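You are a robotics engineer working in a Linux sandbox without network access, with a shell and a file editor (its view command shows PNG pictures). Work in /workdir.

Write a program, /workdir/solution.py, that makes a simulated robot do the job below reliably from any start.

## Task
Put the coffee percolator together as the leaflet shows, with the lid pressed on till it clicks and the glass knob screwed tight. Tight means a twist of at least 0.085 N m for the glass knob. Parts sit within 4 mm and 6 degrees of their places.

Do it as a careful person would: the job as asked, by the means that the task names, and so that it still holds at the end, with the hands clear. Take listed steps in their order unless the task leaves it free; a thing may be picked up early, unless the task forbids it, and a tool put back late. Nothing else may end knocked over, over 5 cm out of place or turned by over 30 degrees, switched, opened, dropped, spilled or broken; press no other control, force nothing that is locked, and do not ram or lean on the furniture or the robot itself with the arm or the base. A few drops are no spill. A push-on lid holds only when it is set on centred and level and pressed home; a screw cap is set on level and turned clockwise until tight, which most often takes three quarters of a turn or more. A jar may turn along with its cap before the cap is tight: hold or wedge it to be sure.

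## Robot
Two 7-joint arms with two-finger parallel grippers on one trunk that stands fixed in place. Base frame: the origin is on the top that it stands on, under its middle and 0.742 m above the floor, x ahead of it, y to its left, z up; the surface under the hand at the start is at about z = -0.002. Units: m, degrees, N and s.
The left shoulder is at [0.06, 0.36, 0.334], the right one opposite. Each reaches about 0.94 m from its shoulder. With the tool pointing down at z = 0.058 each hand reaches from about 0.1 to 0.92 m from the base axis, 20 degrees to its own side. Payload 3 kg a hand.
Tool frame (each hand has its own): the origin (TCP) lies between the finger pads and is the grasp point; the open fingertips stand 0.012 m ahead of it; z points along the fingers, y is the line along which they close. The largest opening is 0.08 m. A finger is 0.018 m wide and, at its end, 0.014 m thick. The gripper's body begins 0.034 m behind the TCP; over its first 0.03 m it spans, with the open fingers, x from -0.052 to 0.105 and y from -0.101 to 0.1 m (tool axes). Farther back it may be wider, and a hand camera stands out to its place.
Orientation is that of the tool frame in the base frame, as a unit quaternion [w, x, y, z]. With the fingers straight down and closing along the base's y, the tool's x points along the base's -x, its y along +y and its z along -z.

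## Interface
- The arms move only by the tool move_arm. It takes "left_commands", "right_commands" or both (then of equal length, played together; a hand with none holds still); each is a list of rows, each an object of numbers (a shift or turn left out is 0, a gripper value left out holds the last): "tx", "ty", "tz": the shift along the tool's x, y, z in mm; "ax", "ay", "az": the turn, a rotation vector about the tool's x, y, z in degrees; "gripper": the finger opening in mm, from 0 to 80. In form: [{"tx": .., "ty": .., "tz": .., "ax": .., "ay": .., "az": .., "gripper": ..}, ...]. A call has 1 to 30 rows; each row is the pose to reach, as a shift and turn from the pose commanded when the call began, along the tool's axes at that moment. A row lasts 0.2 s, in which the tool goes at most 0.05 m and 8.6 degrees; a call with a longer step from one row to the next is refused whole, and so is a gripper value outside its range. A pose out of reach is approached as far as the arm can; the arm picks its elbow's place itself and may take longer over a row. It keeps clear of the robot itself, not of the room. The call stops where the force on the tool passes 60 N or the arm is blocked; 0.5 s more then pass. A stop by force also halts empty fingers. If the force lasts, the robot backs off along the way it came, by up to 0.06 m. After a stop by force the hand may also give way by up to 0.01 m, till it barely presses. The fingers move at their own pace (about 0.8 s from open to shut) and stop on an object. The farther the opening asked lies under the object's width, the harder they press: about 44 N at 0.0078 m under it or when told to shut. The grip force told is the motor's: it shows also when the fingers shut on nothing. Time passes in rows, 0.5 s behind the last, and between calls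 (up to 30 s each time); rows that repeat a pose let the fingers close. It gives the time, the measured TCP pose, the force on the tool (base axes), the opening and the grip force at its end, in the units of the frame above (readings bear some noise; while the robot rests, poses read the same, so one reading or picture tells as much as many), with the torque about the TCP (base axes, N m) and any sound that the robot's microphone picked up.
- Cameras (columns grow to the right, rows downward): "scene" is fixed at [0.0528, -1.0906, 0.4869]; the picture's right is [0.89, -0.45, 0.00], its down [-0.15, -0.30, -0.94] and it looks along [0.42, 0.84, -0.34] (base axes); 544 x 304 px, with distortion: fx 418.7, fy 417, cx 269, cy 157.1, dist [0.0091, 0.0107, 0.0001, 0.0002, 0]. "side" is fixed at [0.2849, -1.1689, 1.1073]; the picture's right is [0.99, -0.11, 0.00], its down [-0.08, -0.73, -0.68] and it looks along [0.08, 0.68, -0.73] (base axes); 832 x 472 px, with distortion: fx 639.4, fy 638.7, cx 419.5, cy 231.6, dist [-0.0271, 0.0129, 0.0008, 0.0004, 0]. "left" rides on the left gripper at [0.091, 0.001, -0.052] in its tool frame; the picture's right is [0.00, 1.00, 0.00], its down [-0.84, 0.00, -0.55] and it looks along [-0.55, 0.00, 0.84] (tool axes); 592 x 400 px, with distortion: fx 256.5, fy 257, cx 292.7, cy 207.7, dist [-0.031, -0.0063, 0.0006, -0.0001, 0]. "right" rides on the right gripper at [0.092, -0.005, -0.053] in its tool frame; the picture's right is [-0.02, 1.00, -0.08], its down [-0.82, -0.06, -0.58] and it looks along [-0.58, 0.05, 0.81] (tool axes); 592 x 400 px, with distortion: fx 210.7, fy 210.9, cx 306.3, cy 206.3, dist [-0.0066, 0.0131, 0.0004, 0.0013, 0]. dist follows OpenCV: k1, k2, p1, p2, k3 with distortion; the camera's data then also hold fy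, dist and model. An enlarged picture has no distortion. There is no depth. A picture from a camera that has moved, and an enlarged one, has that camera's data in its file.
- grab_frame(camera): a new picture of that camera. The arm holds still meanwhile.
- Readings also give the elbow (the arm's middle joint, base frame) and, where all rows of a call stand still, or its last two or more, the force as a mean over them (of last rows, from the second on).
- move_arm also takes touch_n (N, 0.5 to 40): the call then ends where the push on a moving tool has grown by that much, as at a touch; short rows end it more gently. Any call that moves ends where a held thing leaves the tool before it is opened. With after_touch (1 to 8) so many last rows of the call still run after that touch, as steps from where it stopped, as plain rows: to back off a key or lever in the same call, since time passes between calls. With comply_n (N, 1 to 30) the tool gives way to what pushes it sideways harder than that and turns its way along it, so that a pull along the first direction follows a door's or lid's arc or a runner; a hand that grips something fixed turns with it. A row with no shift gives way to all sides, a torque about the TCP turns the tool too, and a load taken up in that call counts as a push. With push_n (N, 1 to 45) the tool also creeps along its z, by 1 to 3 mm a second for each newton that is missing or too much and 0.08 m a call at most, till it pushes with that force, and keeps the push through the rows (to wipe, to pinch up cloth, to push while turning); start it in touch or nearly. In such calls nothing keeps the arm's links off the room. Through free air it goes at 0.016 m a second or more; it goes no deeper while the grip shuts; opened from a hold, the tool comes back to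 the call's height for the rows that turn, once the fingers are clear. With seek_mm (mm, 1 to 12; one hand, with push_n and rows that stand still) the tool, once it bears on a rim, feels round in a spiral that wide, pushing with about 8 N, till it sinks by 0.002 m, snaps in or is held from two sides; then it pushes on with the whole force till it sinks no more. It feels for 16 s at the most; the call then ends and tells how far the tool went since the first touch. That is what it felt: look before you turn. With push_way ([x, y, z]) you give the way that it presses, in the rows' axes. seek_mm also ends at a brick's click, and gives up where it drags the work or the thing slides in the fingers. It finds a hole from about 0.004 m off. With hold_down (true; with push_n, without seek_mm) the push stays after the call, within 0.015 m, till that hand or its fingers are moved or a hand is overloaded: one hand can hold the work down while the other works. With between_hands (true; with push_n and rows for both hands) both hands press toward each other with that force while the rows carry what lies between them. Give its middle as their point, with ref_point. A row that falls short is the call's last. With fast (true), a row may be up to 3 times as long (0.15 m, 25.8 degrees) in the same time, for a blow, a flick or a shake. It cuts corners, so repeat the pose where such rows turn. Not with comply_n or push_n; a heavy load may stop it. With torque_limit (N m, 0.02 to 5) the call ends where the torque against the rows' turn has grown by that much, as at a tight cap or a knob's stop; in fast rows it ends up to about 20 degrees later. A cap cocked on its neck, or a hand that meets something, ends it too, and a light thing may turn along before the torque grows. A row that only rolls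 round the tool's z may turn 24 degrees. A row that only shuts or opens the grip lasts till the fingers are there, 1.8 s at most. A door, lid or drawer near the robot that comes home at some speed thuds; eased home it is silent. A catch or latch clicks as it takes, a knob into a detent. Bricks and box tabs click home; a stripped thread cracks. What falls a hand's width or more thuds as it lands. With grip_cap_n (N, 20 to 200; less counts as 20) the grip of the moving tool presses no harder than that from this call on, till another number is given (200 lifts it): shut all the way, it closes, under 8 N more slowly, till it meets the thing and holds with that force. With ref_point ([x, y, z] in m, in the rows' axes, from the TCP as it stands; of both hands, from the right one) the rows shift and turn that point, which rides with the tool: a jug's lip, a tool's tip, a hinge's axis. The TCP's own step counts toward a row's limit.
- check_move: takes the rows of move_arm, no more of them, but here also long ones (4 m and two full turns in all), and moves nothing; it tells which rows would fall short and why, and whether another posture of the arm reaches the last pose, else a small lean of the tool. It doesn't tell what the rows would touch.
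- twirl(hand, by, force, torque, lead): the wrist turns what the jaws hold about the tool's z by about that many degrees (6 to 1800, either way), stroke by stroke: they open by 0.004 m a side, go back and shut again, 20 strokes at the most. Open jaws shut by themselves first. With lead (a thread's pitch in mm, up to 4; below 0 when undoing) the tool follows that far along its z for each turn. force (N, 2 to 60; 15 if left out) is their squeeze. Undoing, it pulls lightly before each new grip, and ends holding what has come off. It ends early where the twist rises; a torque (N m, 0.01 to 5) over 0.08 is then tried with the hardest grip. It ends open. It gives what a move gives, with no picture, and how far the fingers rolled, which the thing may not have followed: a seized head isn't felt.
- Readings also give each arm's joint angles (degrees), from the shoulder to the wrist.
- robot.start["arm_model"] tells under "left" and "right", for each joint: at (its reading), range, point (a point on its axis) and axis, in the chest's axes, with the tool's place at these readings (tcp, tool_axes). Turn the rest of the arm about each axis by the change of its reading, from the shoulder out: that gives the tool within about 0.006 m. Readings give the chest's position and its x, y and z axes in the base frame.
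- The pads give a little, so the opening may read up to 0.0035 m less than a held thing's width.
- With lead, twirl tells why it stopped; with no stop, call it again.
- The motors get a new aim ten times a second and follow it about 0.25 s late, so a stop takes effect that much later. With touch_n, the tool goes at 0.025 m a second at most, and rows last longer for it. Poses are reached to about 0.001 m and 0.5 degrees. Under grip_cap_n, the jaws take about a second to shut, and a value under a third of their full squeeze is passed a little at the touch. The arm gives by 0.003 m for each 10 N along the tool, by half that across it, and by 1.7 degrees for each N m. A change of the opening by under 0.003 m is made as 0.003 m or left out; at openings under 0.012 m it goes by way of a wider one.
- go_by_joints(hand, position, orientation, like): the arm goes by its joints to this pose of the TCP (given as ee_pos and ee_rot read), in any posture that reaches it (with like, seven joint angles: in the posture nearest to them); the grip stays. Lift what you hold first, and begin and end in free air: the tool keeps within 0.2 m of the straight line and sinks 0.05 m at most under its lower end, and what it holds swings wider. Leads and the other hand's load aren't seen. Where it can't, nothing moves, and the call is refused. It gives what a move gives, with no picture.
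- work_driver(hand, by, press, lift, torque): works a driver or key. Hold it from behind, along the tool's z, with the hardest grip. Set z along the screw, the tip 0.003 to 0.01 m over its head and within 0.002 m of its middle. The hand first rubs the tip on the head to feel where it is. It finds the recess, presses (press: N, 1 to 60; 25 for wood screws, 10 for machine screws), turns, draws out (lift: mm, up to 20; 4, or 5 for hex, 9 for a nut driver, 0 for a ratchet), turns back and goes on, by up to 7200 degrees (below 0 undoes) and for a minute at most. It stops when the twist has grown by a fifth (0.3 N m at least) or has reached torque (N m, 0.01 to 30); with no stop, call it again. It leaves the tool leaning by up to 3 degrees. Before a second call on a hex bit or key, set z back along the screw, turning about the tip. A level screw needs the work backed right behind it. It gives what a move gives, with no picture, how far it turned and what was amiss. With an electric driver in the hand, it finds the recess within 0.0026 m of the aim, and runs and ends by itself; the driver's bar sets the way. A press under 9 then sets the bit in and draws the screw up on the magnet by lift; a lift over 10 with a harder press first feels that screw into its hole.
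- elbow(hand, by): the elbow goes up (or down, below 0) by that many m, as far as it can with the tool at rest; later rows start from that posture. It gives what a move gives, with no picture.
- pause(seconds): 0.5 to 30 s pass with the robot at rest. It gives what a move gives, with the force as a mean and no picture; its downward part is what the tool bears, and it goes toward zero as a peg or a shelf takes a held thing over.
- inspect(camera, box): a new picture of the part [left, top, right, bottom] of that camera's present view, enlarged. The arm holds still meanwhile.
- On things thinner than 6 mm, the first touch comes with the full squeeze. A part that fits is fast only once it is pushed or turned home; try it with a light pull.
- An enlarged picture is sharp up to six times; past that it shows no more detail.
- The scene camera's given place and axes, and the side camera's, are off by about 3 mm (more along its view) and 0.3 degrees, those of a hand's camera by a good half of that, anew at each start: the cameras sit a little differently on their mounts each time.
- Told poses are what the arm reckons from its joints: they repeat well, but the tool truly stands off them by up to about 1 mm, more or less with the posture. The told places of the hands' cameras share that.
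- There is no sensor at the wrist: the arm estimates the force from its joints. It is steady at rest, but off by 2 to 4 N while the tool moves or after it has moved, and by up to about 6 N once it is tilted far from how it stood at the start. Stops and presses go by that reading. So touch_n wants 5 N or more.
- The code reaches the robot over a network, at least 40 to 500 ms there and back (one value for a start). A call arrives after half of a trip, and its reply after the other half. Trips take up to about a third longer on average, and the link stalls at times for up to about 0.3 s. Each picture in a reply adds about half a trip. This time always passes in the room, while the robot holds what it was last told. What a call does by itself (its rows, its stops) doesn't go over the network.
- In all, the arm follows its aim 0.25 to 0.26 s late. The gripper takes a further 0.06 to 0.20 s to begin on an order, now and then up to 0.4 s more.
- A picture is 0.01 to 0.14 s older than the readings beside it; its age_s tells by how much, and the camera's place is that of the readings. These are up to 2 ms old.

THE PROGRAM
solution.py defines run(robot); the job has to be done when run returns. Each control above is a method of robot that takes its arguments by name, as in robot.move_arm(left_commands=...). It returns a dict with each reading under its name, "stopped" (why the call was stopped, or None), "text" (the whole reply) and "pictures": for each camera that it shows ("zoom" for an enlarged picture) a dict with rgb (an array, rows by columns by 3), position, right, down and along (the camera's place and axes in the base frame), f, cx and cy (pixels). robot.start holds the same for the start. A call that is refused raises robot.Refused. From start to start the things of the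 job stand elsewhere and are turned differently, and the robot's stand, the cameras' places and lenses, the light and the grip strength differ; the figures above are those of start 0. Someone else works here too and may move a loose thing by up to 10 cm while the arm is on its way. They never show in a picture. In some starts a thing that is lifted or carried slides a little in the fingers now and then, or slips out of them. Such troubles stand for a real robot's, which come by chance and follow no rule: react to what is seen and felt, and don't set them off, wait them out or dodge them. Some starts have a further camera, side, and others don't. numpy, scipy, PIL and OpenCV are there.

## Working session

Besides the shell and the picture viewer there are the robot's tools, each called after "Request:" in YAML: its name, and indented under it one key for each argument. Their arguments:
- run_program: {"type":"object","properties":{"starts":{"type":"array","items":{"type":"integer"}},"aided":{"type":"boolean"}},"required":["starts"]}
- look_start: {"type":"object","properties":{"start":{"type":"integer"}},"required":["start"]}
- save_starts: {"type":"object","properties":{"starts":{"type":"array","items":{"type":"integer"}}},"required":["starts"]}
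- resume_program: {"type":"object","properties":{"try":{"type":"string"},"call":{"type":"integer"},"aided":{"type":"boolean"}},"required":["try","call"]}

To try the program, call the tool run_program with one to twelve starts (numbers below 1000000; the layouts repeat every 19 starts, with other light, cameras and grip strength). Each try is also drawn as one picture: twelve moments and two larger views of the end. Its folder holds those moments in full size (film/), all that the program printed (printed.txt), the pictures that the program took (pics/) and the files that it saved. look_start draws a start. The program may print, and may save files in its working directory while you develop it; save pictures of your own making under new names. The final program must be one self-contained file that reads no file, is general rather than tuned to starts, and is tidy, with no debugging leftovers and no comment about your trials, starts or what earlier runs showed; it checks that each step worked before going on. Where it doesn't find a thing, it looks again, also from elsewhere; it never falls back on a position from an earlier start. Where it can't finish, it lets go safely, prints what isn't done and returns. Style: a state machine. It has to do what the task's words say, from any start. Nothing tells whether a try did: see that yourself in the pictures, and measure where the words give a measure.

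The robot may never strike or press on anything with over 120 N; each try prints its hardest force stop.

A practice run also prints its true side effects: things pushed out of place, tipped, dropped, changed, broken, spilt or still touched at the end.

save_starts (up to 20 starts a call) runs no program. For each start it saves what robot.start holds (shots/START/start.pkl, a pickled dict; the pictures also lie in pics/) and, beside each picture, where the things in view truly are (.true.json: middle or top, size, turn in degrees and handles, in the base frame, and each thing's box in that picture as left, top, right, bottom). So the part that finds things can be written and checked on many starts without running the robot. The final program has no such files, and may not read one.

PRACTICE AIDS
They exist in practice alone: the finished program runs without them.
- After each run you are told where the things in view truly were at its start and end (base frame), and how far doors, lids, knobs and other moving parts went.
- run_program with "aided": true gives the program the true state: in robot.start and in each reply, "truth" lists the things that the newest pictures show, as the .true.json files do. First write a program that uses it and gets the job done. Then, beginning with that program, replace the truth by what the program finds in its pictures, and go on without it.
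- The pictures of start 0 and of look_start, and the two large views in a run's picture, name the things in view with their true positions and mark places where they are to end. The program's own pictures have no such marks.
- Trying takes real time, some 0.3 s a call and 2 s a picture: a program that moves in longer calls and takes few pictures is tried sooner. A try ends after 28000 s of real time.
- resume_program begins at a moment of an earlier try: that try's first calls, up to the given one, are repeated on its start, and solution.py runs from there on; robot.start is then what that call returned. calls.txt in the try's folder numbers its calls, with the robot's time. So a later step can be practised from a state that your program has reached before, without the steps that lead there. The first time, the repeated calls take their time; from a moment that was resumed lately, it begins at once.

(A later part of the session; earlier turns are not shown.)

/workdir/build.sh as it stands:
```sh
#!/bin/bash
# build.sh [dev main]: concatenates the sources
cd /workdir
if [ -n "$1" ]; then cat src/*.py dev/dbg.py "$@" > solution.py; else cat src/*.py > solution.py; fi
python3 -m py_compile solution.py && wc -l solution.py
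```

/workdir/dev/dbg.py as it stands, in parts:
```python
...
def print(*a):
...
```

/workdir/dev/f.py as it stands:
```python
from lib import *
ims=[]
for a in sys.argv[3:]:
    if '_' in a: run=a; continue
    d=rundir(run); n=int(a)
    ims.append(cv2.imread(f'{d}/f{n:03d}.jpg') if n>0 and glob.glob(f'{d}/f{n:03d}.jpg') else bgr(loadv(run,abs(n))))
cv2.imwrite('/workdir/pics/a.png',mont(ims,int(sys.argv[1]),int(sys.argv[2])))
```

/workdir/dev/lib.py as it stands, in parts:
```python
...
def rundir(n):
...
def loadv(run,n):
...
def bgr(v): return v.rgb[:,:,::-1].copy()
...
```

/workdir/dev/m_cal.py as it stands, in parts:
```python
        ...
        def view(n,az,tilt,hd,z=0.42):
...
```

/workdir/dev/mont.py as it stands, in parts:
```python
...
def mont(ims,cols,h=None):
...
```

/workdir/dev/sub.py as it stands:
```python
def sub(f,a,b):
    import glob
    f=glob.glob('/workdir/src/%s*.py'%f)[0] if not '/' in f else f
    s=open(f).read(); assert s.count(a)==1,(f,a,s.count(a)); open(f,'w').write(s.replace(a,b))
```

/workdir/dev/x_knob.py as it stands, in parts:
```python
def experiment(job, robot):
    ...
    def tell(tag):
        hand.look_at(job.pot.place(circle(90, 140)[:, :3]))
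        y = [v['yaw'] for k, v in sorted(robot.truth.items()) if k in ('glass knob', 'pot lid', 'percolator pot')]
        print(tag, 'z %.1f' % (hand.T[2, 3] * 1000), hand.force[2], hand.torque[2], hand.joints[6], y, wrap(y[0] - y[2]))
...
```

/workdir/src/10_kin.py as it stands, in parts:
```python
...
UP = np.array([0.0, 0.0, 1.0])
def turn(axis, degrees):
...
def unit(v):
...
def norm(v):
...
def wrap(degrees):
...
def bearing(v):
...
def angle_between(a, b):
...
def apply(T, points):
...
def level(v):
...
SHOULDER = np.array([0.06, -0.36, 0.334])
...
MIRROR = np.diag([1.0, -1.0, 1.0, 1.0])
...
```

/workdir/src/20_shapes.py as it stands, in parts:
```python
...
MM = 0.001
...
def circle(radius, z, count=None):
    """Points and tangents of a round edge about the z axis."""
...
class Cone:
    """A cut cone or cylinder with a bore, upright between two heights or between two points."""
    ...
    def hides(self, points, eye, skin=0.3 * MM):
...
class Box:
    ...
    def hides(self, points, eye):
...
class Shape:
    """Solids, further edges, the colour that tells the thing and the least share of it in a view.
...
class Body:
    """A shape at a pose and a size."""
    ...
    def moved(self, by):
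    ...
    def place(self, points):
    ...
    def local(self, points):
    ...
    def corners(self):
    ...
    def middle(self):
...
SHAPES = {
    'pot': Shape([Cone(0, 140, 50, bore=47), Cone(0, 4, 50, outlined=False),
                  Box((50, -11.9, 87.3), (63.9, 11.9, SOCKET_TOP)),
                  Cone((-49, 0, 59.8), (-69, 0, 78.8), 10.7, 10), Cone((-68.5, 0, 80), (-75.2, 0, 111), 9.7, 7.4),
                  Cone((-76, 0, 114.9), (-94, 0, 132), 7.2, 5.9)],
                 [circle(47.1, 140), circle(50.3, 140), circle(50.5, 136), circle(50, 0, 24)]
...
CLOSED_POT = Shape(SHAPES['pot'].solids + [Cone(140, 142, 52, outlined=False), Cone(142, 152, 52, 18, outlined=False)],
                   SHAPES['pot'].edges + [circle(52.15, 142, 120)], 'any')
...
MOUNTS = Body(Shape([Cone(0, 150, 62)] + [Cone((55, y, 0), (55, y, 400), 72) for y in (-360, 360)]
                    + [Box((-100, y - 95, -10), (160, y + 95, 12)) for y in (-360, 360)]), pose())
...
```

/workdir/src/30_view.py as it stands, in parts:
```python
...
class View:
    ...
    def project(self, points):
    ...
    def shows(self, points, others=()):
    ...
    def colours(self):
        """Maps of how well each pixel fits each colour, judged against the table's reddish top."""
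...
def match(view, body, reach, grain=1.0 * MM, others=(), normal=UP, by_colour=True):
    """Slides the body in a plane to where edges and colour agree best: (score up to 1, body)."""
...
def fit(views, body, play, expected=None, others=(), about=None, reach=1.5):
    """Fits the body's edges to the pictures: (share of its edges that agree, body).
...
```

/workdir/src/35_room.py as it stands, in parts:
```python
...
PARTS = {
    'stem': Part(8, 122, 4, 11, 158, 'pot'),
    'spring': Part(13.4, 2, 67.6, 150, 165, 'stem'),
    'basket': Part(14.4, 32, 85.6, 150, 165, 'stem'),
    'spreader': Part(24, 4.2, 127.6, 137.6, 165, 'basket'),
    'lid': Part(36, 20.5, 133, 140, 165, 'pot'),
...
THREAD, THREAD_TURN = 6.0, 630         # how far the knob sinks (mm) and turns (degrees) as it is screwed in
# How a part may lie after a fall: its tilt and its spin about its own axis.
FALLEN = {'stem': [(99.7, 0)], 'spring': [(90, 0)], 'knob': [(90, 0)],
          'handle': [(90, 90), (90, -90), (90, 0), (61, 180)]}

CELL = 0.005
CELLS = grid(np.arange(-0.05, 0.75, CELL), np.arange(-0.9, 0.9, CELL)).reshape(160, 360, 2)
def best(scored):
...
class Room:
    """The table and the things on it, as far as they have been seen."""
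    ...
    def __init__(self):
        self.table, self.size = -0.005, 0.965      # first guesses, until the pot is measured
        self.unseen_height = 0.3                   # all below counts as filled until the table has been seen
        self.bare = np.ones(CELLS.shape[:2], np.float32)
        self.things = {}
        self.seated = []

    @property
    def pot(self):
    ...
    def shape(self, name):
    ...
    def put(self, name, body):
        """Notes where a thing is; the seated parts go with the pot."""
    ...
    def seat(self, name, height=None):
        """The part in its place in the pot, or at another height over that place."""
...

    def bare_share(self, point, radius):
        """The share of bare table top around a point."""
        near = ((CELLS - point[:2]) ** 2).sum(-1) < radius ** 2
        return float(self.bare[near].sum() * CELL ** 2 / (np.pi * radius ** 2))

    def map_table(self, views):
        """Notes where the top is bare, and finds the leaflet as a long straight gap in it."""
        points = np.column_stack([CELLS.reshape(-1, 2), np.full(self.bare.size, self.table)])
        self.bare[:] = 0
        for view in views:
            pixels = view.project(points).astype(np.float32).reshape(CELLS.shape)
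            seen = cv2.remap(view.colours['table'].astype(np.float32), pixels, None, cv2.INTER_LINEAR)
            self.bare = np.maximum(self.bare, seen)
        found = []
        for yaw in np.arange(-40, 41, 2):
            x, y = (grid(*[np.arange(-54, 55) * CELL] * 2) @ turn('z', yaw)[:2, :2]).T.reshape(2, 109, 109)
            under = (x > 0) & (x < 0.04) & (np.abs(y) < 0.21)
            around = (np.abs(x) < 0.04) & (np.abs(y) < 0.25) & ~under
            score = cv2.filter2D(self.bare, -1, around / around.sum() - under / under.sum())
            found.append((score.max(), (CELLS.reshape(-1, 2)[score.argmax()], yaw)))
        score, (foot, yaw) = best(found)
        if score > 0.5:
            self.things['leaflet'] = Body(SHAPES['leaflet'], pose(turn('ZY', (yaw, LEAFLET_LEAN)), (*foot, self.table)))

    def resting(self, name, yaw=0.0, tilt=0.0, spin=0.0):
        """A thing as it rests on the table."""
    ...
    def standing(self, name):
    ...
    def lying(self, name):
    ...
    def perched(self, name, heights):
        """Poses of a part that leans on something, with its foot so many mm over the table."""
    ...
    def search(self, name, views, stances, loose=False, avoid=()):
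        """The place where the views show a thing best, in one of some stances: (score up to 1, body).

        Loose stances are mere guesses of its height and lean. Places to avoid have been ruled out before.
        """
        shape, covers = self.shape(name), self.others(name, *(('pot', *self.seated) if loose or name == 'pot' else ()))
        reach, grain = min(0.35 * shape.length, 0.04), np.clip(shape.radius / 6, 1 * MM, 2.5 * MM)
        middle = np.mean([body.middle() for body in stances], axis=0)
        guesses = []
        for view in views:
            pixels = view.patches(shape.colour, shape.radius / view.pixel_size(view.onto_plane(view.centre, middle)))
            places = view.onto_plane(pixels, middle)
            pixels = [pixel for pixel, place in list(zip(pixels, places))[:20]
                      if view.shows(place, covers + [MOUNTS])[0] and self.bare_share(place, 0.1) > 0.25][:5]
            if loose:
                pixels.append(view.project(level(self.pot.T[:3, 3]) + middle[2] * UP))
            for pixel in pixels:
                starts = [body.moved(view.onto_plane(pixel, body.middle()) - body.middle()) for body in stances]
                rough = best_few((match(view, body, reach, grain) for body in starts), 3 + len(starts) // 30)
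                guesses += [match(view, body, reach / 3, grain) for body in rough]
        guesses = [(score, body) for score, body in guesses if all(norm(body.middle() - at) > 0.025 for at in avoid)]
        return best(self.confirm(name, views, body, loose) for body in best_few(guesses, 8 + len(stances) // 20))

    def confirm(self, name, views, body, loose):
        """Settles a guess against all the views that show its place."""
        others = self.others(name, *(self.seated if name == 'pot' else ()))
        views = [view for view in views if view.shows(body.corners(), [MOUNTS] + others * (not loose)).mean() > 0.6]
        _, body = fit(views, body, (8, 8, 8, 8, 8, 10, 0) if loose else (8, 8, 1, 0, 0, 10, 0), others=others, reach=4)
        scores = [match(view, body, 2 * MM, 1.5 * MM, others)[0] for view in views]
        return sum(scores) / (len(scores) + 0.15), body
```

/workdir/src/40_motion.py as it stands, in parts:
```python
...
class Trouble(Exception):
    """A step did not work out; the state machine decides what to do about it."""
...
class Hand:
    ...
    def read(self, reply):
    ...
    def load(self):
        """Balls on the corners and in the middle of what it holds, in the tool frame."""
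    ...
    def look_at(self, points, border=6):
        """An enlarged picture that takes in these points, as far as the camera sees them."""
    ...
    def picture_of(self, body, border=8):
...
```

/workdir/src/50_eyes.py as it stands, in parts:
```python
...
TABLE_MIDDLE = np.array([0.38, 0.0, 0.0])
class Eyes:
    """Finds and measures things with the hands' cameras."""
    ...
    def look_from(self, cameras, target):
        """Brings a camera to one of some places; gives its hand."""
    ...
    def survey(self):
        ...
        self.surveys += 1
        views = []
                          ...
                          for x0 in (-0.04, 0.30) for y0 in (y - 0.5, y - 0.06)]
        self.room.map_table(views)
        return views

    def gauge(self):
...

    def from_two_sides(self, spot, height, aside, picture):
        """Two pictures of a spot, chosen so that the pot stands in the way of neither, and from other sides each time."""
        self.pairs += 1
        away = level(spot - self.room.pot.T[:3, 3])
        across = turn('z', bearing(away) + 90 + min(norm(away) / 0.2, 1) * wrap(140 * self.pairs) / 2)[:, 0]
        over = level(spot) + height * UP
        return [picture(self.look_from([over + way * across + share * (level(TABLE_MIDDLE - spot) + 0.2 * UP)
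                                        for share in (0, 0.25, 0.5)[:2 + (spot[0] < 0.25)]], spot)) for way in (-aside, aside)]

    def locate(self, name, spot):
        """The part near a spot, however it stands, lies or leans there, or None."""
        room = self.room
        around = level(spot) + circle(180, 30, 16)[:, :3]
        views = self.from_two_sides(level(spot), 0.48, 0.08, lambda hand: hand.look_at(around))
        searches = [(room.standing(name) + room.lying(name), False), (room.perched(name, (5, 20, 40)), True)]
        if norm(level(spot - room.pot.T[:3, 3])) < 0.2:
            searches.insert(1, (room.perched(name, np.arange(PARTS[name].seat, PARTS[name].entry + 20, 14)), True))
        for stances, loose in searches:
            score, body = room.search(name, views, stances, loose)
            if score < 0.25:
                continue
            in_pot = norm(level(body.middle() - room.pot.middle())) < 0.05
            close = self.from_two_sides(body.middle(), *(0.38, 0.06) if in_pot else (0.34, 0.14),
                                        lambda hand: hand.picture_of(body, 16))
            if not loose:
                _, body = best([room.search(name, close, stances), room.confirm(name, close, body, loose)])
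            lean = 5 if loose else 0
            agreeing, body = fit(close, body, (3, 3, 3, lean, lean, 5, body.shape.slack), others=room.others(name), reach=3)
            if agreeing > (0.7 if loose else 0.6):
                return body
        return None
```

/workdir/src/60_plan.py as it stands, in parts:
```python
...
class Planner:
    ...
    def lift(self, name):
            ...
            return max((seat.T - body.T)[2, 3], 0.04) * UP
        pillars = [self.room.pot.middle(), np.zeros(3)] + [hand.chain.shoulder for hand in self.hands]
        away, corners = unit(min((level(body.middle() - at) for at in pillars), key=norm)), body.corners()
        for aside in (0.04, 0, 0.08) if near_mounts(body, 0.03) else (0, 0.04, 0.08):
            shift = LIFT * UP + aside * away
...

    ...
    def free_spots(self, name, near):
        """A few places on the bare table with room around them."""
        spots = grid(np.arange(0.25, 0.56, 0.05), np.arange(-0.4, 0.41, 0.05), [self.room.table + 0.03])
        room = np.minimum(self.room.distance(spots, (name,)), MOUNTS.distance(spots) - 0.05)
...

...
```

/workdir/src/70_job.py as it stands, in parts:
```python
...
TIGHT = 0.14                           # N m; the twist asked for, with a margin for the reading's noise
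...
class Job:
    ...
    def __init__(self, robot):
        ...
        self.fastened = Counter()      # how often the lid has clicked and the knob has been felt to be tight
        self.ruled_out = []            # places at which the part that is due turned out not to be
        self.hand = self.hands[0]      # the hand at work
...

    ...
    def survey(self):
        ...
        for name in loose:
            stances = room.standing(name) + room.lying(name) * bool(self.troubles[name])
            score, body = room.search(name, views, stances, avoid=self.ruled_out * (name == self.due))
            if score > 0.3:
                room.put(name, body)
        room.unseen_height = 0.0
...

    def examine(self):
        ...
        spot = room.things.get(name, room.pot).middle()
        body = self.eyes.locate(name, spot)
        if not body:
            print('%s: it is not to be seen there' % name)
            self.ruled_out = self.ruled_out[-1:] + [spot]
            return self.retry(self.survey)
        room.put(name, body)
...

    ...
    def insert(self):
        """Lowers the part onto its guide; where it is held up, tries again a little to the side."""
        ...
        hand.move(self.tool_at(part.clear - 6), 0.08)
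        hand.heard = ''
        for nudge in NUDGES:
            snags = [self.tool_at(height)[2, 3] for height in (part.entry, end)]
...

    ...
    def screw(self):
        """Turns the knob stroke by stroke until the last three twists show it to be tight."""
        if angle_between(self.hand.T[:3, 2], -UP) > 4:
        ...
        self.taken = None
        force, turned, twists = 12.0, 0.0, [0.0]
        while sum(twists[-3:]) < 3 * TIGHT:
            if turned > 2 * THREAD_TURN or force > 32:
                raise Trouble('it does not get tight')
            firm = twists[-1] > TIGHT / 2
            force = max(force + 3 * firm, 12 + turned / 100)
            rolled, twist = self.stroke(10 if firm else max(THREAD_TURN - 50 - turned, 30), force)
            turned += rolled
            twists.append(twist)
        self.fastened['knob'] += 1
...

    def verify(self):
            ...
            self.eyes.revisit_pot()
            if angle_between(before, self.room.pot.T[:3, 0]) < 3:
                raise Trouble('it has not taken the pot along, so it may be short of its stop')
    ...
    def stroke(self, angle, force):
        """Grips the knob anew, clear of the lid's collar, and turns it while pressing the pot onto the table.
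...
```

View /workdir/pics/a.png

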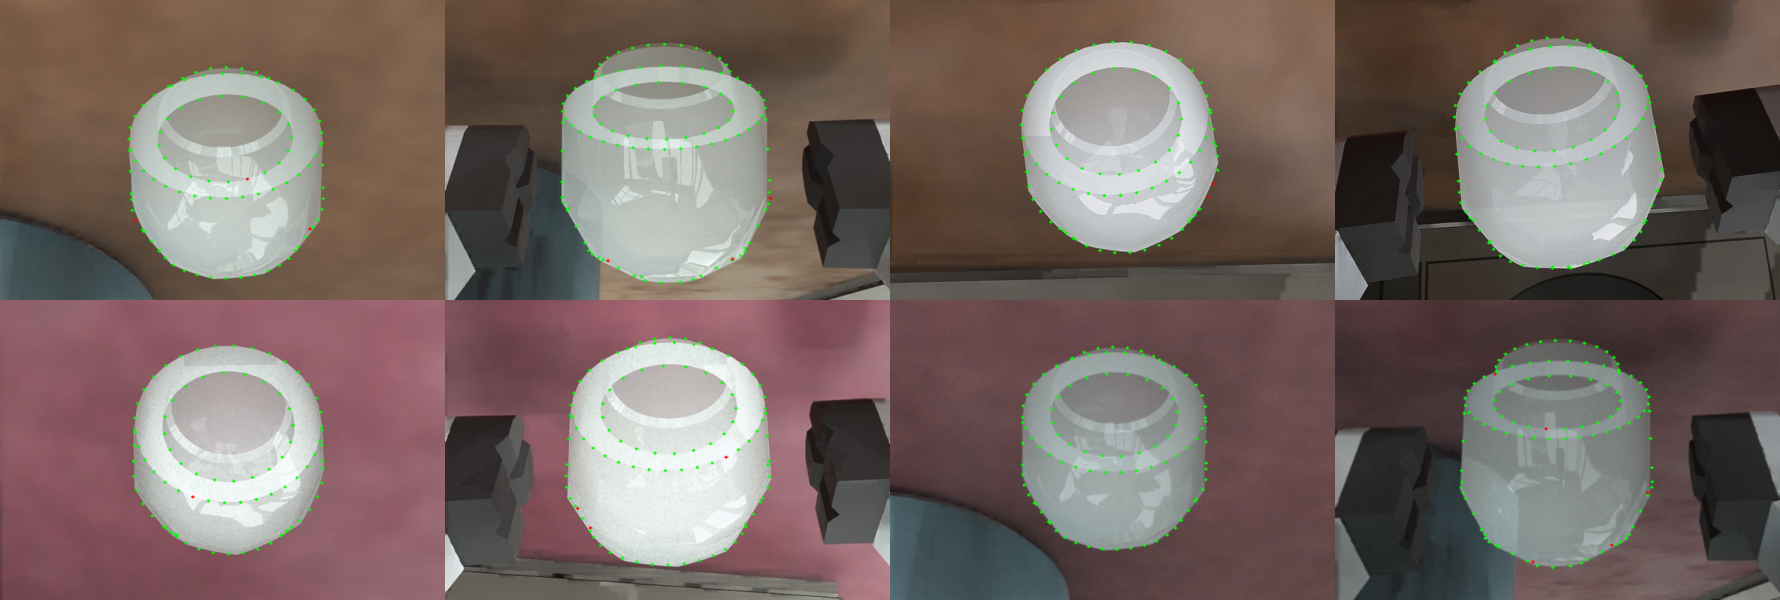

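```bash
cd /workdir && python3 - <<'E'
import sys; sys.path.insert(0,'dev')
from sub import sub
sub('20','''    'knob': Shape([Cone(8, 22, 18.1, 17), Cone(0, 8, 13), Cone(22, 30, 17, 12.5), Cone(30, 34, 12.5, 3)],
                  [circle(18.1, 8), circle(12.5, 0.3, 16)], 'pale',
                  ridges=[circle(17, 22), circle(12.5, 30), circle(3, 34, 8)]),''','''    'knob': Shape([Cone(7, 22.2, 18, 16.9), Cone(0, 7, 12.5), Cone(22.2, 29.4, 16.9, 12), Cone(29.4, 33, 12, 4.2)],
                  [circle(12.5, 0, 20)], 'pale', ridges=[circle(16.9, 22.2), circle(12, 29.4), circle(4.2, 33, 8)],
                  inner=[circle(18.05, 7), circle(12.5, 7, 16)]),''')
sub('30','''            agree += list((plain > 0.15) & (np.abs(offset) < np.maximum(0.45 * MM / grain, 1.3)))
''','''            found = (plain > 0.15) & (np.abs(offset) < np.maximum(0.45 * MM / grain, 1.3))
            agree += list(np.maximum(found, 0.5 * view.dazzles(pixels)))
''')
sub('30','''    @cached_property
    def smooth(self):''','''    def dazzles(self, pixels):
        """Where the picture is too bright to show an edge."""
        columns, rows = pixels.astype(int).T
        return self.smooth[rows, columns].min(1) > 245

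    @cached_property
    def smooth(self):''')
E
```

```text
(no output)
```

Request:
save_starts:
  starts: [21,22,23,24,26,27,28,29,30,31,32,33,34,35,36,37,38,44,51,63]

```text
shots/21: start.pkl, pics/000_scene.true.json, pics/000_right.true.json, pics/000_left.true.json, pics/000_side.true.json
shots/22: start.pkl, pics/000_scene.true.json, pics/000_right.true.json, pics/000_left.true.json, pics/000_side.true.json
shots/23: start.pkl, pics/000_scene.true.json, pics/000_right.true.json, pics/000_left.true.json, pics/000_side.true.json
shots/24: start.pkl, pics/000_scene.true.json, pics/000_right.true.json, pics/000_left.true.json, pics/000_side.true.json
shots/26: start.pkl, pics/000_scene.true.json, pics/000_right.true.json, pics/000_left.true.json, pics/000_side.true.json
shots/27: start.pkl, pics/000_scene.true.json, pics/000_right.true.json, pics/000_left.true.json, pics/000_side.true.json
shots/28: start.pkl, pics/000_scene.true.json, pics/000_right.true.json, pics/000_left.true.json, pics/000_side.true.json
shots/29: start.pkl, pics/000_scene.true.json, pics/000_right.true.json, pics/000_left.true.json, pics/000_side.true.json
shots/30: start.pkl, pics/000_scene.true.json, pics/000_right.true.json, pics/000_left.true.json, pics/000_side.true.json
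shots/31: start.pkl, pics/000_scene.true.json, pics/000_right.true.json, pics/000_left.true.json, pics/000_side.true.json
shots/32: start.pkl, pics/000_scene.true.json, pics/000_right.true.json, pics/000_left.true.json, pics/000_side.true.json
shots/33: start.pkl, pics/000_scene.true.json, pics/000_right.true.json, pics/000_left.true.json, pics/000_side.true.json
shots/34: start.pkl, pics/000_scene.true.json, pics/000_right.true.json, pics/000_left.true.json, pics/000_side.true.json
shots/35: start.pkl, pics/000_scene.true.json, pics/000_right.true.json, pics/000_left.true.json, pics/000_side.true.json
shots/36: start.pkl, pics/000_scene.true.json, pics/000_right.true.json, pics/000_left.true.json, pics/000_side.true.json
shots/37: start.pkl, pics/000_scene.true.json, pics/000_right.true.json, pics/000_left.true.json, pics/000_side.true.json
shots/38: start.pkl, pics/000_scene.true.json, pics/000_right.true.json, pics/000_left.true.json, pics/000_side.true.json
shots/44: start.pkl, pics/000_scene.true.json, pics/000_right.true.json, pics/000_left.true.json, pics/000_side.true.json
shots/51: start.pkl, pics/000_scene.true.json, pics/000_right.true.json, pics/000_left.true.json, pics/000_side.true.json
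shots/63: start.pkl, pics/000_scene.true.json, pics/000_right.true.json, pics/000_left.true.json, pics/000_side.true.json
```

```bash
cd /workdir/dev; python3 - <<'E'
from lib import *
S={}
for f in glob.glob('/workdir/shots/*/pics/*.true.json'):
    for t in json.load(open(f))['things']: S.setdefault(int(f.split('/')[3]),{})[t['name']]=t
for s in sorted(S):
    for n,t in S[s].items():
        r=S[s%19].get(n)
        if (t.get('tilt') and n!='leaflet') or (r and (norm(level(np.subtract(r['centre'],t['centre'])))>0.004 or abs(wrap(r['yaw']-t['yaw']))>3)): print(s,n,t['centre'],t['yaw'],t.get('tilt'),r and (r['centre'],r['yaw']))
print(sorted(set(n for s in S for n in S[s])))
print([(s,S[s]['percolator pot']['size'][2]) for s in (6,44,63,13,32,51,2,21) if 'percolator pot' in S[s]])
E
grep -h 'search' ../runs/0{27,28,33}*/log.txt | grep -E 'v[12]\.\.18' | awk '{a[$2]=a[$2]" "$6} END{for(k in a) print k,a[k]}'
```

```text
5 handle block [0.423, -0.471, 0.007] 135.0 180 ([0.423, -0.471, 0.007], 135.0)
6 pot handle [0.132, -0.449, 0.043] 79.0 1 ([0.132, -0.449, 0.043], 79.0)
8 handle block [0.321, -0.513, 0.025] 72.0 90 ([0.321, -0.513, 0.025], 72.0)
27 handle block [0.321, -0.513, 0.025] 72.0 90 ([0.321, -0.513, 0.025], 72.0)
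44 pot handle [0.132, -0.447, 0.043] 55.0 0 ([0.132, -0.449, 0.043], 79.0)
51 handle block [0.312, -0.388, 0.027] -87.0 90 None
63 pot handle [0.12, -0.479, 0.014] 68.0 61 ([0.132, -0.449, 0.043], 79.0)
['brass spring', 'coffee basket', 'glass knob', 'handle block', 'leaflet', 'percolator pot', 'pot handle', 'pot lid', 'pump stem', 'spreader plate']
[(6, 0.135), (44, 0.135), (63, 0.135), (13, 0.136), (32, 0.136), (51, 0.136), (2, 0.139), (21, 0.139)]
basket  0.63 0.66 0.64 0.66 0.64 0.65 0.66 0.59
block  0.71 0.70 0.79 0.68 0.61 0.40 0.64 0.80
lid  0.75 0.77 0.77 0.80 0.79 0.79 0.80 0.78
spreader  0.76 0.78 0.78 0.78 0.80 0.78 0.75 0.72
pot  0.54 0.60 0.67 0.61 0.61 0.59 0.63 0.62
knob  0.87 0.84 0.84 0.85 0.84 0.86 0.84 0.73
spring  0.61 0.38 0.54 0.51 0.56 0.59 0.53 0.46
handle  0.68 0.63 0.56 0.58 0.68 0.63 0.51 0.70
stem  0.69 0.63 0.66 0.69 0.66 0.72 0.68 0.69
```

```bash
cd /workdir && python3 - <<'E'
import sys; sys.path.insert(0,'dev')
from sub import sub
sub('35','''        """Settles a guess against all the views that show its place."""
        others = self.others(name, *(self.seated if name == 'pot' else ()))
        views = [view for view in views if view.shows(body.corners(), [MOUNTS] + others * (not loose)).mean() > 0.6]
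        _, body = fit(views, body, (8, 8, 8, 8, 8, 10, 0) if loose else (8, 8, 1, 0, 0, 10, 0), others=others, reach=4)
        scores = [match(view, body, 2 * MM, 1.5 * MM, others)[0] for view in views]
        return sum(scores) / (len(scores) + 0.15), body
''','''        """Settles a guess against all the views that show its place."""
        others = self.others(name, *(self.seated if name == 'pot' else ()))
        views = [view for view in views if view.shows(body.corners(), [MOUNTS] + others * (not loose)).mean() > 0.6]
        _, body = fit(views, body, (8, 8, 8, 8, 8, 10, 0) if loose else (8, 8, 0, 0, 0, 10, 0), others=others, reach=4)
        total = 0.0
        for view in views:
            score, there = match(view, body, 3 * MM, 1.5 * MM, others)
            if score > 0.2:
                total += score * fit([view], there, (1, 1, 0, 0, 0, 1, body.shape.slack), others=others, reach=0.9)[0]
        return total / (len(views) + 0.15), body
''')
E
cd dev; cat >> lib.py <<'E'
def snap(run,pattern,k=0):
    import zlib
    d=pickle.loads(zlib.decompress(open(sorted(glob.glob(rundir(run)+'/s*_%s.pk'%pattern),key=lambda f:int(f.split('/s')[-1].split('_')[0]))[k],'rb').read()))
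    SH=dict(SHAPES,closed=CLOSED_POT); room=Room()
    room.table,room.size,room.bare=(d['room'][x][1] for x in ('table','size','bare')); room.unseen_height=0
    room.seated=[x[1] for x in d['room']['seated'][1]]
    room.things={n:Body(SH[x[1]],x[2],x[3]) for n,x in d['room']['things'][1].items()}
    return room
E
cat > t4.py <<'E'
from lib import *
for run in sys.argv[1:]:
    room=snap(run,'approach_stem'); V=[loadv(run,n) for n in range(2,19) if n!=10]; out=[]; t0=time.process_time()
    if run=='33_25': room.things['handle']=room.resting('handle',-119,61,180); room.things['handle']=room.things['handle'].moved(level((.121,-.474,0)-room.things['handle'].middle()))
    for n in ('lid','basket','spreader','stem','knob','block','handle','spring'):
        if n not in room.things: continue
        old=room.things.pop(n); st=room.standing(n)+room.lying(n)*(n in('handle','knob') and run in ('33_25','28_10'))
        s,b=room.search(n,V,st); f,c=room.search(n,V,st,avoid=[old.middle()]+list(old.corners()))
        room.put(n,old); out.append('%s %.2f(%.0f)/%.2f'%(n[:4],s,norm(level(b.middle()-old.middle()))*1000,f))
    print(run,' '.join(out),'t%.0f'%(time.process_time()-t0),flush=True)
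E
(python3 t4.py 33_25 33_7 33_11 28_12 > /tmp/a.txt & python3 t4.py 33_20 28_10 28_16 28_6 > /tmp/b.txt; wait; cat /tmp/a.txt /tmp/b.txt)
```

```text
33_25 lid 0.77(0)/0.13 bask 0.62(0)/0.12 spre 0.75(0)/0.00 stem 0.65(0)/0.00 knob 0.64(1)/0.15 bloc 0.58(0)/0.00 hand 0.49(1)/0.40 spri 0.50(0)/0.00 t124
33_7 lid 0.78(0)/0.10 bask 0.53(1)/0.24 spre 0.67(0)/0.00 stem 0.64(0)/0.10 knob 0.57(0)/0.16 bloc 0.77(0)/0.00 hand 0.65(0)/0.21 spri 0.43(3)/0.00 t46
33_11 lid 0.78(0)/0.15 bask 0.60(0)/0.28 spre 0.78(0)/0.00 stem 0.64(1)/0.11 knob 0.54(0)/0.21 bloc 0.58(0)/0.07 hand 0.60(0)/0.34 spri 0.56(0)/0.07 t50
28_12 lid 0.77(0)/0.15 bask 0.60(0)/0.24 spre 0.77(0)/0.00 stem 0.57(0)/0.05 knob 0.62(0)/0.22 bloc 0.70(0)/0.22 hand 0.52(0)/0.33 spri 0.36(0)/0.21 t50
33_20 lid 0.78(3)/0.11 bask 0.60(1)/0.31 spre 0.77(0)/0.00 stem 0.71(0)/0.05 knob 0.55(0)/0.32 bloc 0.22(1)/0.00 hand 0.57(0)/0.35 spri 0.58(1)/0.00 t51
28_10 lid 0.73(0)/0.14 bask 0.58(0)/0.42 spre 0.74(0)/0.00 stem 0.64(0)/0.03 knob 0.54(0)/0.24 bloc 0.68(0)/0.00 hand 0.61(0)/0.27 spri 0.59(0)/0.09 t112
28_16 lid 0.77(0)/0.14 bask 0.59(0)/0.12 spre 0.78(1)/0.03 stem 0.62(0)/0.06 knob 0.58(1)/0.21 bloc 0.79(0)/0.11 hand 0.51(0)/0.30 spri 0.53(0)/0.29 t47
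28_6 lid 0.80(0)/0.14 bask 0.61(0)/0.22 spre 0.77(0)/0.00 stem 0.66(0)/0.03 knob 0.64(0)/0.26 bloc 0.58(0)/0.05 hand 0.53(0)/0.44 spri 0.50(0)/0.00 t40
```

```bash
cd /workdir/dev; cat > t5.py <<'E'
from lib import *
ims=[]
for run in sys.argv[1:]:
    room=snap(run,'approach_stem'); V=[loadv(run,n) for n in range(2,19) if n!=10]
    old=room.things.pop('handle'); av=[old.middle()]+list(old.corners()) if run!='33_25' else [np.array((.121,-.474,.03))]
    f,c=room.search('handle',V,room.standing('handle'),avoid=av); print(f,c.middle())
    pts=np.column_stack([CELLS.reshape(-1, 2), np.full(room.bare.size, room.table)]); im=np.zeros(room.bare.shape+(3,),np.uint8)
    for v in V[4:8]+V[12:]+V[:4]+V[8:12]:
        w=cv2.remap(bgr(v),v.project(pts).astype(np.float32).reshape(CELLS.shape),None,cv2.INTER_LINEAR); im[w.any(-1)]=w[w.any(-1)]
    b=cv2.cvtColor((room.bare*255).astype(np.uint8),cv2.COLOR_GRAY2BGR)
    for i in (im,b): cv2.circle(i,(int((c.middle()[1]+.9)/CELL),int((c.middle()[0]+.05)/CELL)),6,(0,255,0),1)
    ims+=[im,b]
cv2.imwrite('/workdir/pics/a.png',mont(ims,2,280))
E
python3 t5.py 33_25 28_6 33_20
```

```text
0.40319887027263107 [0.2434 0.5763 0.0424]
0.43801119401914357 [0.6268 0.603  0.0424]
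0.3466465308358231 [ 0.5547 -0.4828  0.0393]
```

View /workdir/pics/a.png

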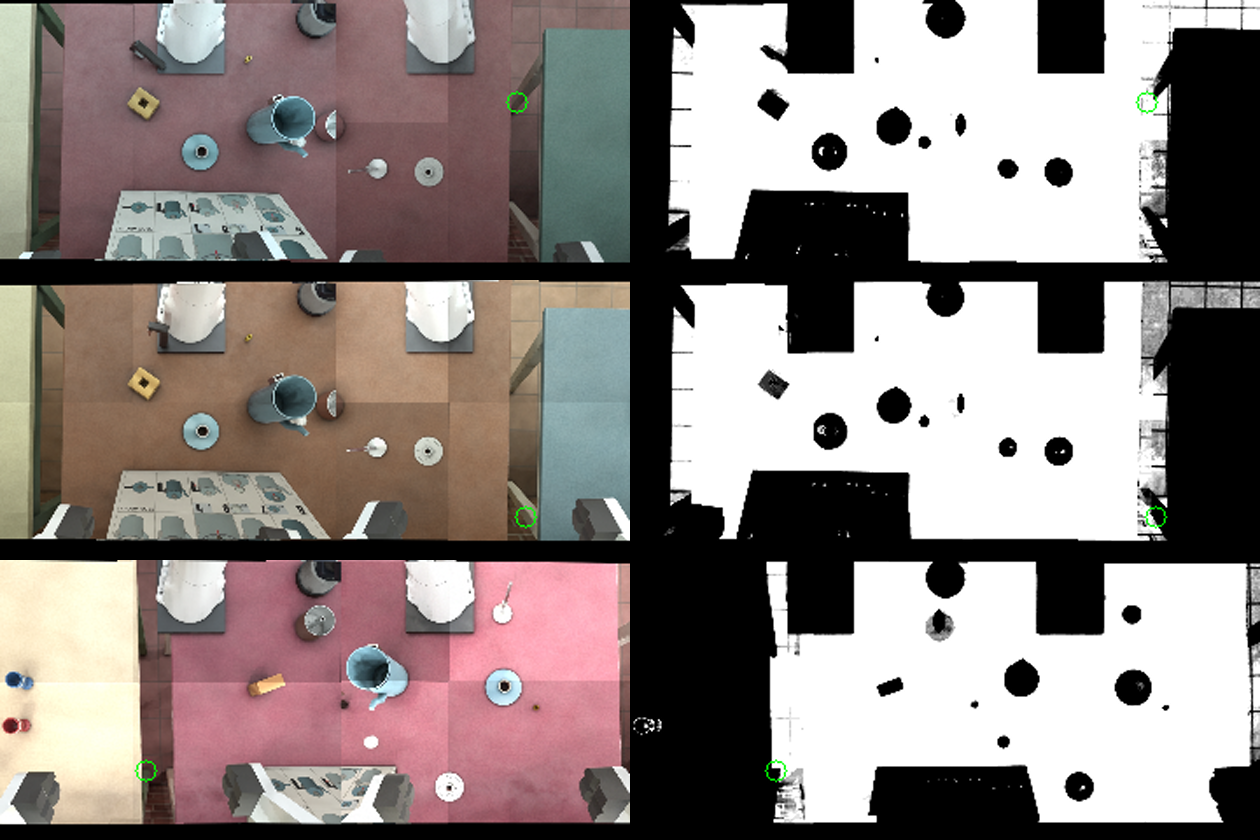

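```bash
cd /workdir/dev; cat > t5.py <<'E'
from lib import *
for run in sys.argv[1:]:
    room=snap(run,'approach_stem'); V=[loadv(run,n) for n in range(2,19) if n!=10]
    pts=np.column_stack([CELLS.reshape(-1, 2), np.full(room.bare.size, room.table)]); steps=np.zeros(room.bare.shape,np.float32)
    for v in V:
        px=v.project(pts).astype(np.float32).reshape(CELLS.shape)
        w=cv2.remap(np.log(cv2.blur(v.smooth,(7,7))+6),px,None,cv2.INTER_LINEAR,borderValue=(np.nan,)*3)
        steps=np.fmax(steps,np.linalg.norm(np.gradient(w,axis=1),axis=-1))
    st=np.percentile(cv2.dilate(steps,np.ones((1,3)))[20:130],20,axis=0)
    y=CELLS[0,:,1]; pk=[i for i in range(2,358) if st[i]>0.025 and i==i-2+st[i-2:i+3].argmax()]
    print(run,'mid %.3f'%st[np.abs(y)<0.38].max(),' '.join('%.2f:%.3f'%(y[i],st[i]) for i in pk))
E
python3 t5.py 33_25 28_6 33_20 33_7 33_11 28_10 28_12 28_16
```

```text
33_25 mid 0.036 -0.80:0.558 -0.72:0.152 -0.49:0.025 -0.27:0.036 -0.24:0.031 -0.18:0.034 -0.15:0.027 -0.10:0.030 -0.06:0.029 -0.02:0.028 0.56:0.175 0.60:0.066 0.63:0.303 0.65:0.377
28_6 mid 0.040 -0.80:0.555 -0.72:0.107 -0.48:0.025 -0.46:0.029 -0.38:0.026 -0.29:0.030 -0.27:0.040 -0.24:0.031 -0.18:0.032 -0.15:0.026 -0.12:0.027 -0.09:0.028 -0.07:0.031 -0.02:0.028 0.03:0.025 0.56:0.142 0.59:0.078 0.63:0.269 0.65:0.378
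33_20 mid 0.032 -0.50:0.770 -0.44:0.054 -0.41:0.315 0.03:0.027 0.05:0.026 0.17:0.027 0.25:0.032 0.28:0.026 0.30:0.026 0.87:0.216
33_7 mid 0.034 -0.89:0.133 -0.84:0.049 -0.41:0.027 -0.38:0.026 -0.34:0.025 -0.30:0.027 -0.27:0.032 -0.23:0.027 -0.18:0.032 -0.16:0.029 -0.13:0.031 -0.10:0.033 -0.09:0.033 -0.04:0.028 -0.01:0.034 0.02:0.029 0.40:0.025 0.48:0.094 0.52:0.272 0.54:0.324
33_11 mid 0.070 -0.89:0.169 -0.83:0.042 -0.47:0.033 -0.44:0.027 -0.39:0.038 -0.37:0.044 -0.31:0.070 -0.29:0.070 -0.28:0.048 -0.26:0.043 -0.12:0.026 -0.05:0.028 -0.01:0.028 0.01:0.026 0.46:0.058 0.50:0.063 0.51:0.088 0.54:0.094
28_10 mid 0.046 -0.83:0.666 -0.75:0.323 -0.45:0.027 -0.36:0.028 -0.30:0.025 -0.27:0.046 -0.25:0.039 -0.18:0.030 -0.09:0.026 -0.05:0.032 -0.01:0.027 0.04:0.026 0.53:0.152 0.58:0.089 0.60:0.203 0.62:0.489
28_12 mid 0.045 -0.70:0.344 -0.61:0.223 -0.44:0.027 -0.37:0.029 -0.27:0.025 -0.14:0.029 -0.10:0.030 -0.05:0.045 -0.02:0.038 -0.00:0.036 0.03:0.043 0.04:0.043 0.06:0.035 0.10:0.035 0.15:0.039 0.18:0.035 0.25:0.031 0.28:0.033 0.34:0.025 0.47:0.026 0.48:0.027 0.68:0.092 0.76:0.392
28_16 mid 0.046 -0.80:0.566 -0.72:0.127 -0.51:0.026 -0.47:0.031 -0.43:0.028 -0.40:0.030 -0.36:0.025 -0.29:0.034 -0.26:0.040 -0.23:0.034 -0.16:0.034 -0.11:0.032 -0.08:0.034 -0.04:0.034 -0.02:0.036 0.02:0.028 0.04:0.029 0.08:0.028 0.12:0.029 0.21:0.030 0.23:0.030 0.27:0.046 0.29:0.036 0.37:0.025 0.55:0.144 0.60:0.081 0.62:0.068 0.65:0.288
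```

```bash
cd /workdir && python3 - <<'E'
import sys; sys.path.insert(0,'dev')
from sub import sub
sub('35','''        self.things = {}
        self.seated = []
''','''        self.sides = (-1.0, 1.0)                   # y of the table's right and left edge
        self.things = {}
        self.seated = []
''')
sub('35','''        """Notes where the top is bare, and finds the leaflet as a long straight gap in it."""
        points = np.column_stack([CELLS.reshape(-1, 2), np.full(self.bare.size, self.table)])
        self.bare[:] = 0
        for view in views:
            pixels = view.project(points).astype(np.float32).reshape(CELLS.shape)
            seen = cv2.remap(view.colours['table'].astype(np.float32), pixels, None, cv2.INTER_LINEAR)
            self.bare = np.maximum(self.bare, seen)
        found = []
''','''        """Notes where the top is bare, and finds its sides as long steps in its shade."""
        points = np.column_stack([CELLS.reshape(-1, 2), np.full(self.bare.size, self.table)])
        self.bare = steps = np.zeros_like(self.bare)
        for view in views:
            pixels = view.project(points).astype(np.float32).reshape(CELLS.shape)
            seen = cv2.remap(view.colours['table'].astype(np.float32), pixels, None, cv2.INTER_LINEAR)
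            shade = cv2.remap(cv2.blur(view.smooth, (7, 7)) + 6, pixels, None, cv2.INTER_LINEAR, borderValue=[np.nan] * 3)
            self.bare = np.maximum(self.bare, seen)
            steps = np.fmax(steps, np.linalg.norm(np.gradient(np.log(shade), axis=1), axis=-1))
        lines = CELLS[0, np.percentile(cv2.dilate(steps, np.ones((1, 3)))[20:130], 20, axis=0) > 0.09, 1]
        self.sides = lines[lines < -0.38].max(initial=-1), lines[lines > 0.38].min(initial=1)

    def find_leaflet(self):
        """The leaflet's foot is a long straight gap in the bare top."""
        found = []
''')
sub('50','''        self.room.map_table(views)
''','''        self.room.map_table(views)
        self.room.find_leaflet()
''')
sub('35','''    def bare_share(''','''    def away(self, point):
        """The level step to a point from the nearest tall thing: the pot, the trunk or an arm's pedestal."""
        return min((level(point - at) for at in (self.pot.middle(), 0 * UP, SHOULDER, apply(MIRROR, SHOULDER))), key=norm)

    def covers(self, name, loose):
        """The things behind which it is no use to seek a thing."""
        return [MOUNTS] + self.others(name, *(('pot', *self.seated) if loose or name == 'pot' else ()))

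    def bare_share(''')
sub('35','''shape, covers = self.shape(name), self.others(name, *(('pot', *self.seated) if loose or name == 'pot' else ()))''','''shape, covers = self.shape(name), self.covers(name, loose)''')
sub('35','view.shows(place, covers + [MOUNTS])[0]','view.shows(place, covers)[0]')
sub('35','view.shows(body.corners(), [MOUNTS] + others * (not loose)).mean()','view.shows(body.corners(), self.covers(name, loose)).mean()')
sub('35','''        return total / (len(views) + 0.15), body
''','''        on_table = self.sides[0] < body.middle()[1] < self.sides[1]
        return total / (len(views) + 0.15) * (1 if on_table else 0.6), body
''')
sub('60','''        pillars = [self.room.pot.middle(), np.zeros(3)] + [hand.chain.shoulder for hand in self.hands]
        away, corners = unit(min((level(body.middle() - at) for at in pillars), key=norm)), body.corners()
''','''        away, corners = unit(self.room.away(body.middle())), body.corners()
''')
sub('60','np.arange(-0.4, 0.41, 0.05)','np.arange(-0.3, 0.31, 0.05)')
s=open('src/50_eyes.py').read()
s=s[:s.index('    def from_two_sides')]+'''    def from_two_sides(self, spot, height, aside, picture):
        """Two pictures of a spot, past the tall things near it, and from other sides each time."""
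        self.pairs += 1
        away, around = self.room.away(spot), spot + circle(30, 0, 8)[:, :3]
        across = turn('z', bearing(away) + 90 + min(norm(away) / 0.3, 1) * wrap(140 * self.pairs) / 2)[:, 0]
        overs = level(spot) + height * UP + [0 * UP, 0.25 * level(TABLE_MIDDLE - spot), 0.7 * unit(away) * aside]
        views = []
        for cameras in (overs - aside * across, overs + aside * across):
            hidden = np.array([MOUNTS.hides(around, camera).sum() for camera in cameras])
            views.append(picture(self.look_from(cameras[hidden <= hidden.min() + 1], spot)))
        return views

    def locate(self, name, spot):
        """The part near a spot, however it stands, lies or leans there, or None."""
        room = self.room
        around = level(spot) + circle(180, 30, 16)[:, :3]
        views = self.from_two_sides(level(spot), 0.48, 0.08, lambda hand: hand.look_at(around))
        searches = [(room.standing(name) + room.lying(name), False), (room.perched(name, (5, 20, 40)), True)]
        if norm(level(spot - room.pot.T[:3, 3])) < 0.2:
            searches.insert(1, (room.perched(name, np.arange(PARTS[name].seat, PARTS[name].entry + 20, 14)), True))
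        for stances, loose in searches:
            score, body = room.search(name, views, stances, loose)
            if score < 0.2:
                continue
            height, aside = (0.38, 0.06) if norm(level(body.middle() - room.pot.middle())) < 0.05 else (0.34, 0.13)
            close = self.from_two_sides(body.middle(), height, aside, lambda hand: hand.picture_of(body, 16))
            score, body = best([room.search(name, close, stances, loose), room.confirm(name, close, body, loose)])
            lean = 5 if loose else 0
            agreeing, body = fit(close, body, (3, 3, 3, lean, lean, 5, body.shape.slack),
                                 others=room.others(name) + [MOUNTS], reach=3)
            if score > 0.3 and agreeing > (0.7 if loose else 0.6):
                return body
        return None


'''
open('src/50_eyes.py','w').write(s)
sub('70','''            stances = room.standing(name) + room.lying(name) * bool(self.troubles[name])
            score, body = room.search(name, views, stances, avoid=self.ruled_out * (name == self.due))
            if score > 0.3:
''','''            avoid = self.ruled_out * (name == self.due)
            score, body = room.search(name, views, room.standing(name), avoid=avoid)
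            if name in FALLEN and (score < 0.48 or self.troubles[name]):
                score, body = best([(score, body), room.search(name, views, room.lying(name), avoid=avoid)])
            if score > (0.25 if name in PARTS else 0.15):
''')
sub('70','''        body = self.eyes.locate(name, spot)
        if not body:
''','''        body = self.eyes.locate(name, spot)
        if not body and norm(level(spot - room.pot.middle())) > 0.06:
            body = self.eyes.locate(name, room.pot.middle())
        if not body:
''')
sub('35',"""'knob': [(90, 0)],
""","""'knob': [(90, 0)], 'block': [(90, 0), (90, 90)],
""")
# screw
sub('70','''        """Turns the knob stroke by stroke until the last three twists show it to be tight."""''','''        """Turns the knob stroke by stroke until the last four twists show it to be tight."""''')
sub('70','''        force, turned, twists = 12.0, 0.0, [0.0]
        while sum(twists[-3:]) < 3 * TIGHT:
            if turned > 2 * THREAD_TURN or force > 32:
                raise Trouble('it does not get tight')
            firm = twists[-1] > TIGHT / 2
            force = max(force + 3 * firm, 12 + turned / 100)
            rolled, twist = self.stroke(10 if firm else max(THREAD_TURN - 50 - turned, 30), force)
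            turned += rolled
''','''        force, twists = 12.0, [0.0]
        while sum(twists[-4:]) < 4 * TIGHT:
            if self.turned > 2 * THREAD_TURN:
                self.turned = THREAD_TURN
                raise Trouble('it does not get tight')
            firm = twists[-1] > TIGHT / 2
            force = np.clip(force + 1.5 * firm, 12 + self.turned / 100, 30)
            rolled, twist = self.stroke(10 if firm else max(THREAD_TURN - 50 - self.turned, 30), force)
            self.turned += rolled
''')
sub('70','''        self.ruled_out = []            #''','''        self.turned = 0.0              # how far the knob has been turned since it was set on
        self.ruled_out = []            #''')
sub('70','''        hand.heard = ''
''','''        hand.heard, self.turned = '', 0.0
''')
sub('70','self.room.pot.T[:3, 0]) < 3:','self.room.pot.T[:3, 0]) < 7:')
E
cd dev; cat > t6.py <<'E'
from lib import *
# offline locate: run state-pattern k name first-view
def loc(run,pat,k,name,n,spot=None):
    room=snap(run,pat,k); E=Eyes(room,None); it=iter(range(n,n+20,2))
    def two(spot,h,a,p):
        m=min(next(it),n+2); return [loadv(run,m),loadv(run,m+1)]
    E.from_two_sides=two
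    s0=room.search
    def s(*a,**k):
        r=s0(*a,**k); print('  %.2f'%r[0],end=''); return r
    room.search=s
    b=E.locate(name,room.things.get(name,room.pot).middle() if spot is None else np.array(spot))
    print('',run,name,b and ((b.T[:3,3]*1000).round(1),round(angle_between(b.T[:3,2],UP)),(room.seat(name).local(b.T[:3,3])*1000).round(1)))
if __name__=='__main__':
  loc('33_25','examine_knob',1,'knob',95); loc('33_25','examine_knob',2,'knob',118); loc('33_25','examine_knob',5,'knob',165)
  loc('33_20','examine_knob',0,'knob',63); loc('33_20','examine_knob',1,'knob',71)
  loc('33_25','examine_handle',0,'handle',176); loc('33_25','examine_handle',2,'handle',222);  loc('33_25','examine_handle',3,'handle',246); loc('33_25','examine_handle',5,'handle',277); loc('33_25','examine_lid',1,'lid',73)
E
python3 t6.py; python3 f.py 4 270 33_25 280 286 69 76
```

```text
  0.15  0.61  0.53 33_25 knob (array([ 310.2, -149.2,  150.1]), 5, array([0.7, 1.8, 2.8]))
  0.00  0.14 33_25 knob None
  0.00  0.54  0.63 33_25 knob (array([ 310.5, -147.9,  150.2]), 2, array([-0.2, -0.8,  4. ]))
  0.00  0.49  0.51 33_20 knob (array([286.8, 213.3, 151.3]), 1, array([2.2, 1.9, 8.3]))
  0.00  0.51  0.66 33_20 knob (array([285.5, 214. , 144.8]), 1, array([0.3, 0.2, 1.2]))
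  0.51  0.41 33_25 handle (array([ 142.6, -436.3,    3.2]), 61, array([-135.9,  342.2,  -18.7]))
  0.20  0.21  0.12 33_25 handle None
  0.32  0.25  0.31  0.12 33_25 handle None
  0.22  0.39 33_25 handle (array([ 161.5, -174.2,    4. ]), 90, array([ 12.3, 112.6, -17.4]))
  0.59  0.76 33_25 lid (array([ 388.4, -336.4,   -4.9]), 0, array([  -3.6,  210.3, -132. ]))
```

View /workdir/pics/a.png

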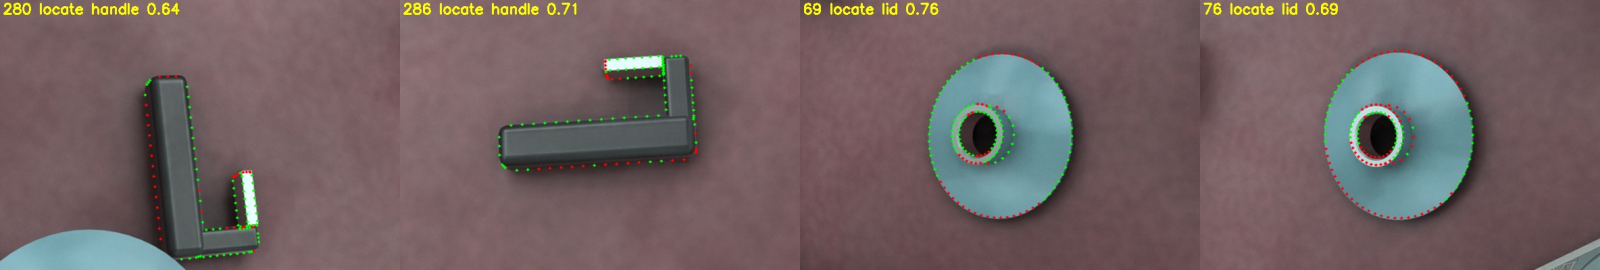

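```bash
cd /workdir && python3 - <<'E'
import sys; sys.path.insert(0,'dev')
from sub import sub
sub('50','if score > 0.3 and agreeing > (0.7 if loose else 0.6):','if score > 0.28 and agreeing > (0.6 if loose else 0.5):')
sub('50','if score < 0.2:','if score < 0.15:')
E
echo "DROPS = set(PARTS)" > dev/drops.py; (cd dev; python3 pl.py 7 6); ./build.sh dev/m_job.py dev/drops.py dev/x_drop.py
```

```text
7 ste l2.4 p-0|spr r5.4 p15|bas l2.7 p-0|spr l1.8 p-0|lid l1.0 p-0|kno l6.0 p22|han r6.4 p15 x-21 t10
6 ste l2.5 p-0|spr l4.5 p15|bas l2.7 p-0|spr l1.7 p-0|lid l1.6 p-0|kno l4.2 p15|TABLE han r5.1 p-60 x-21 t6
2184 solution.py
```

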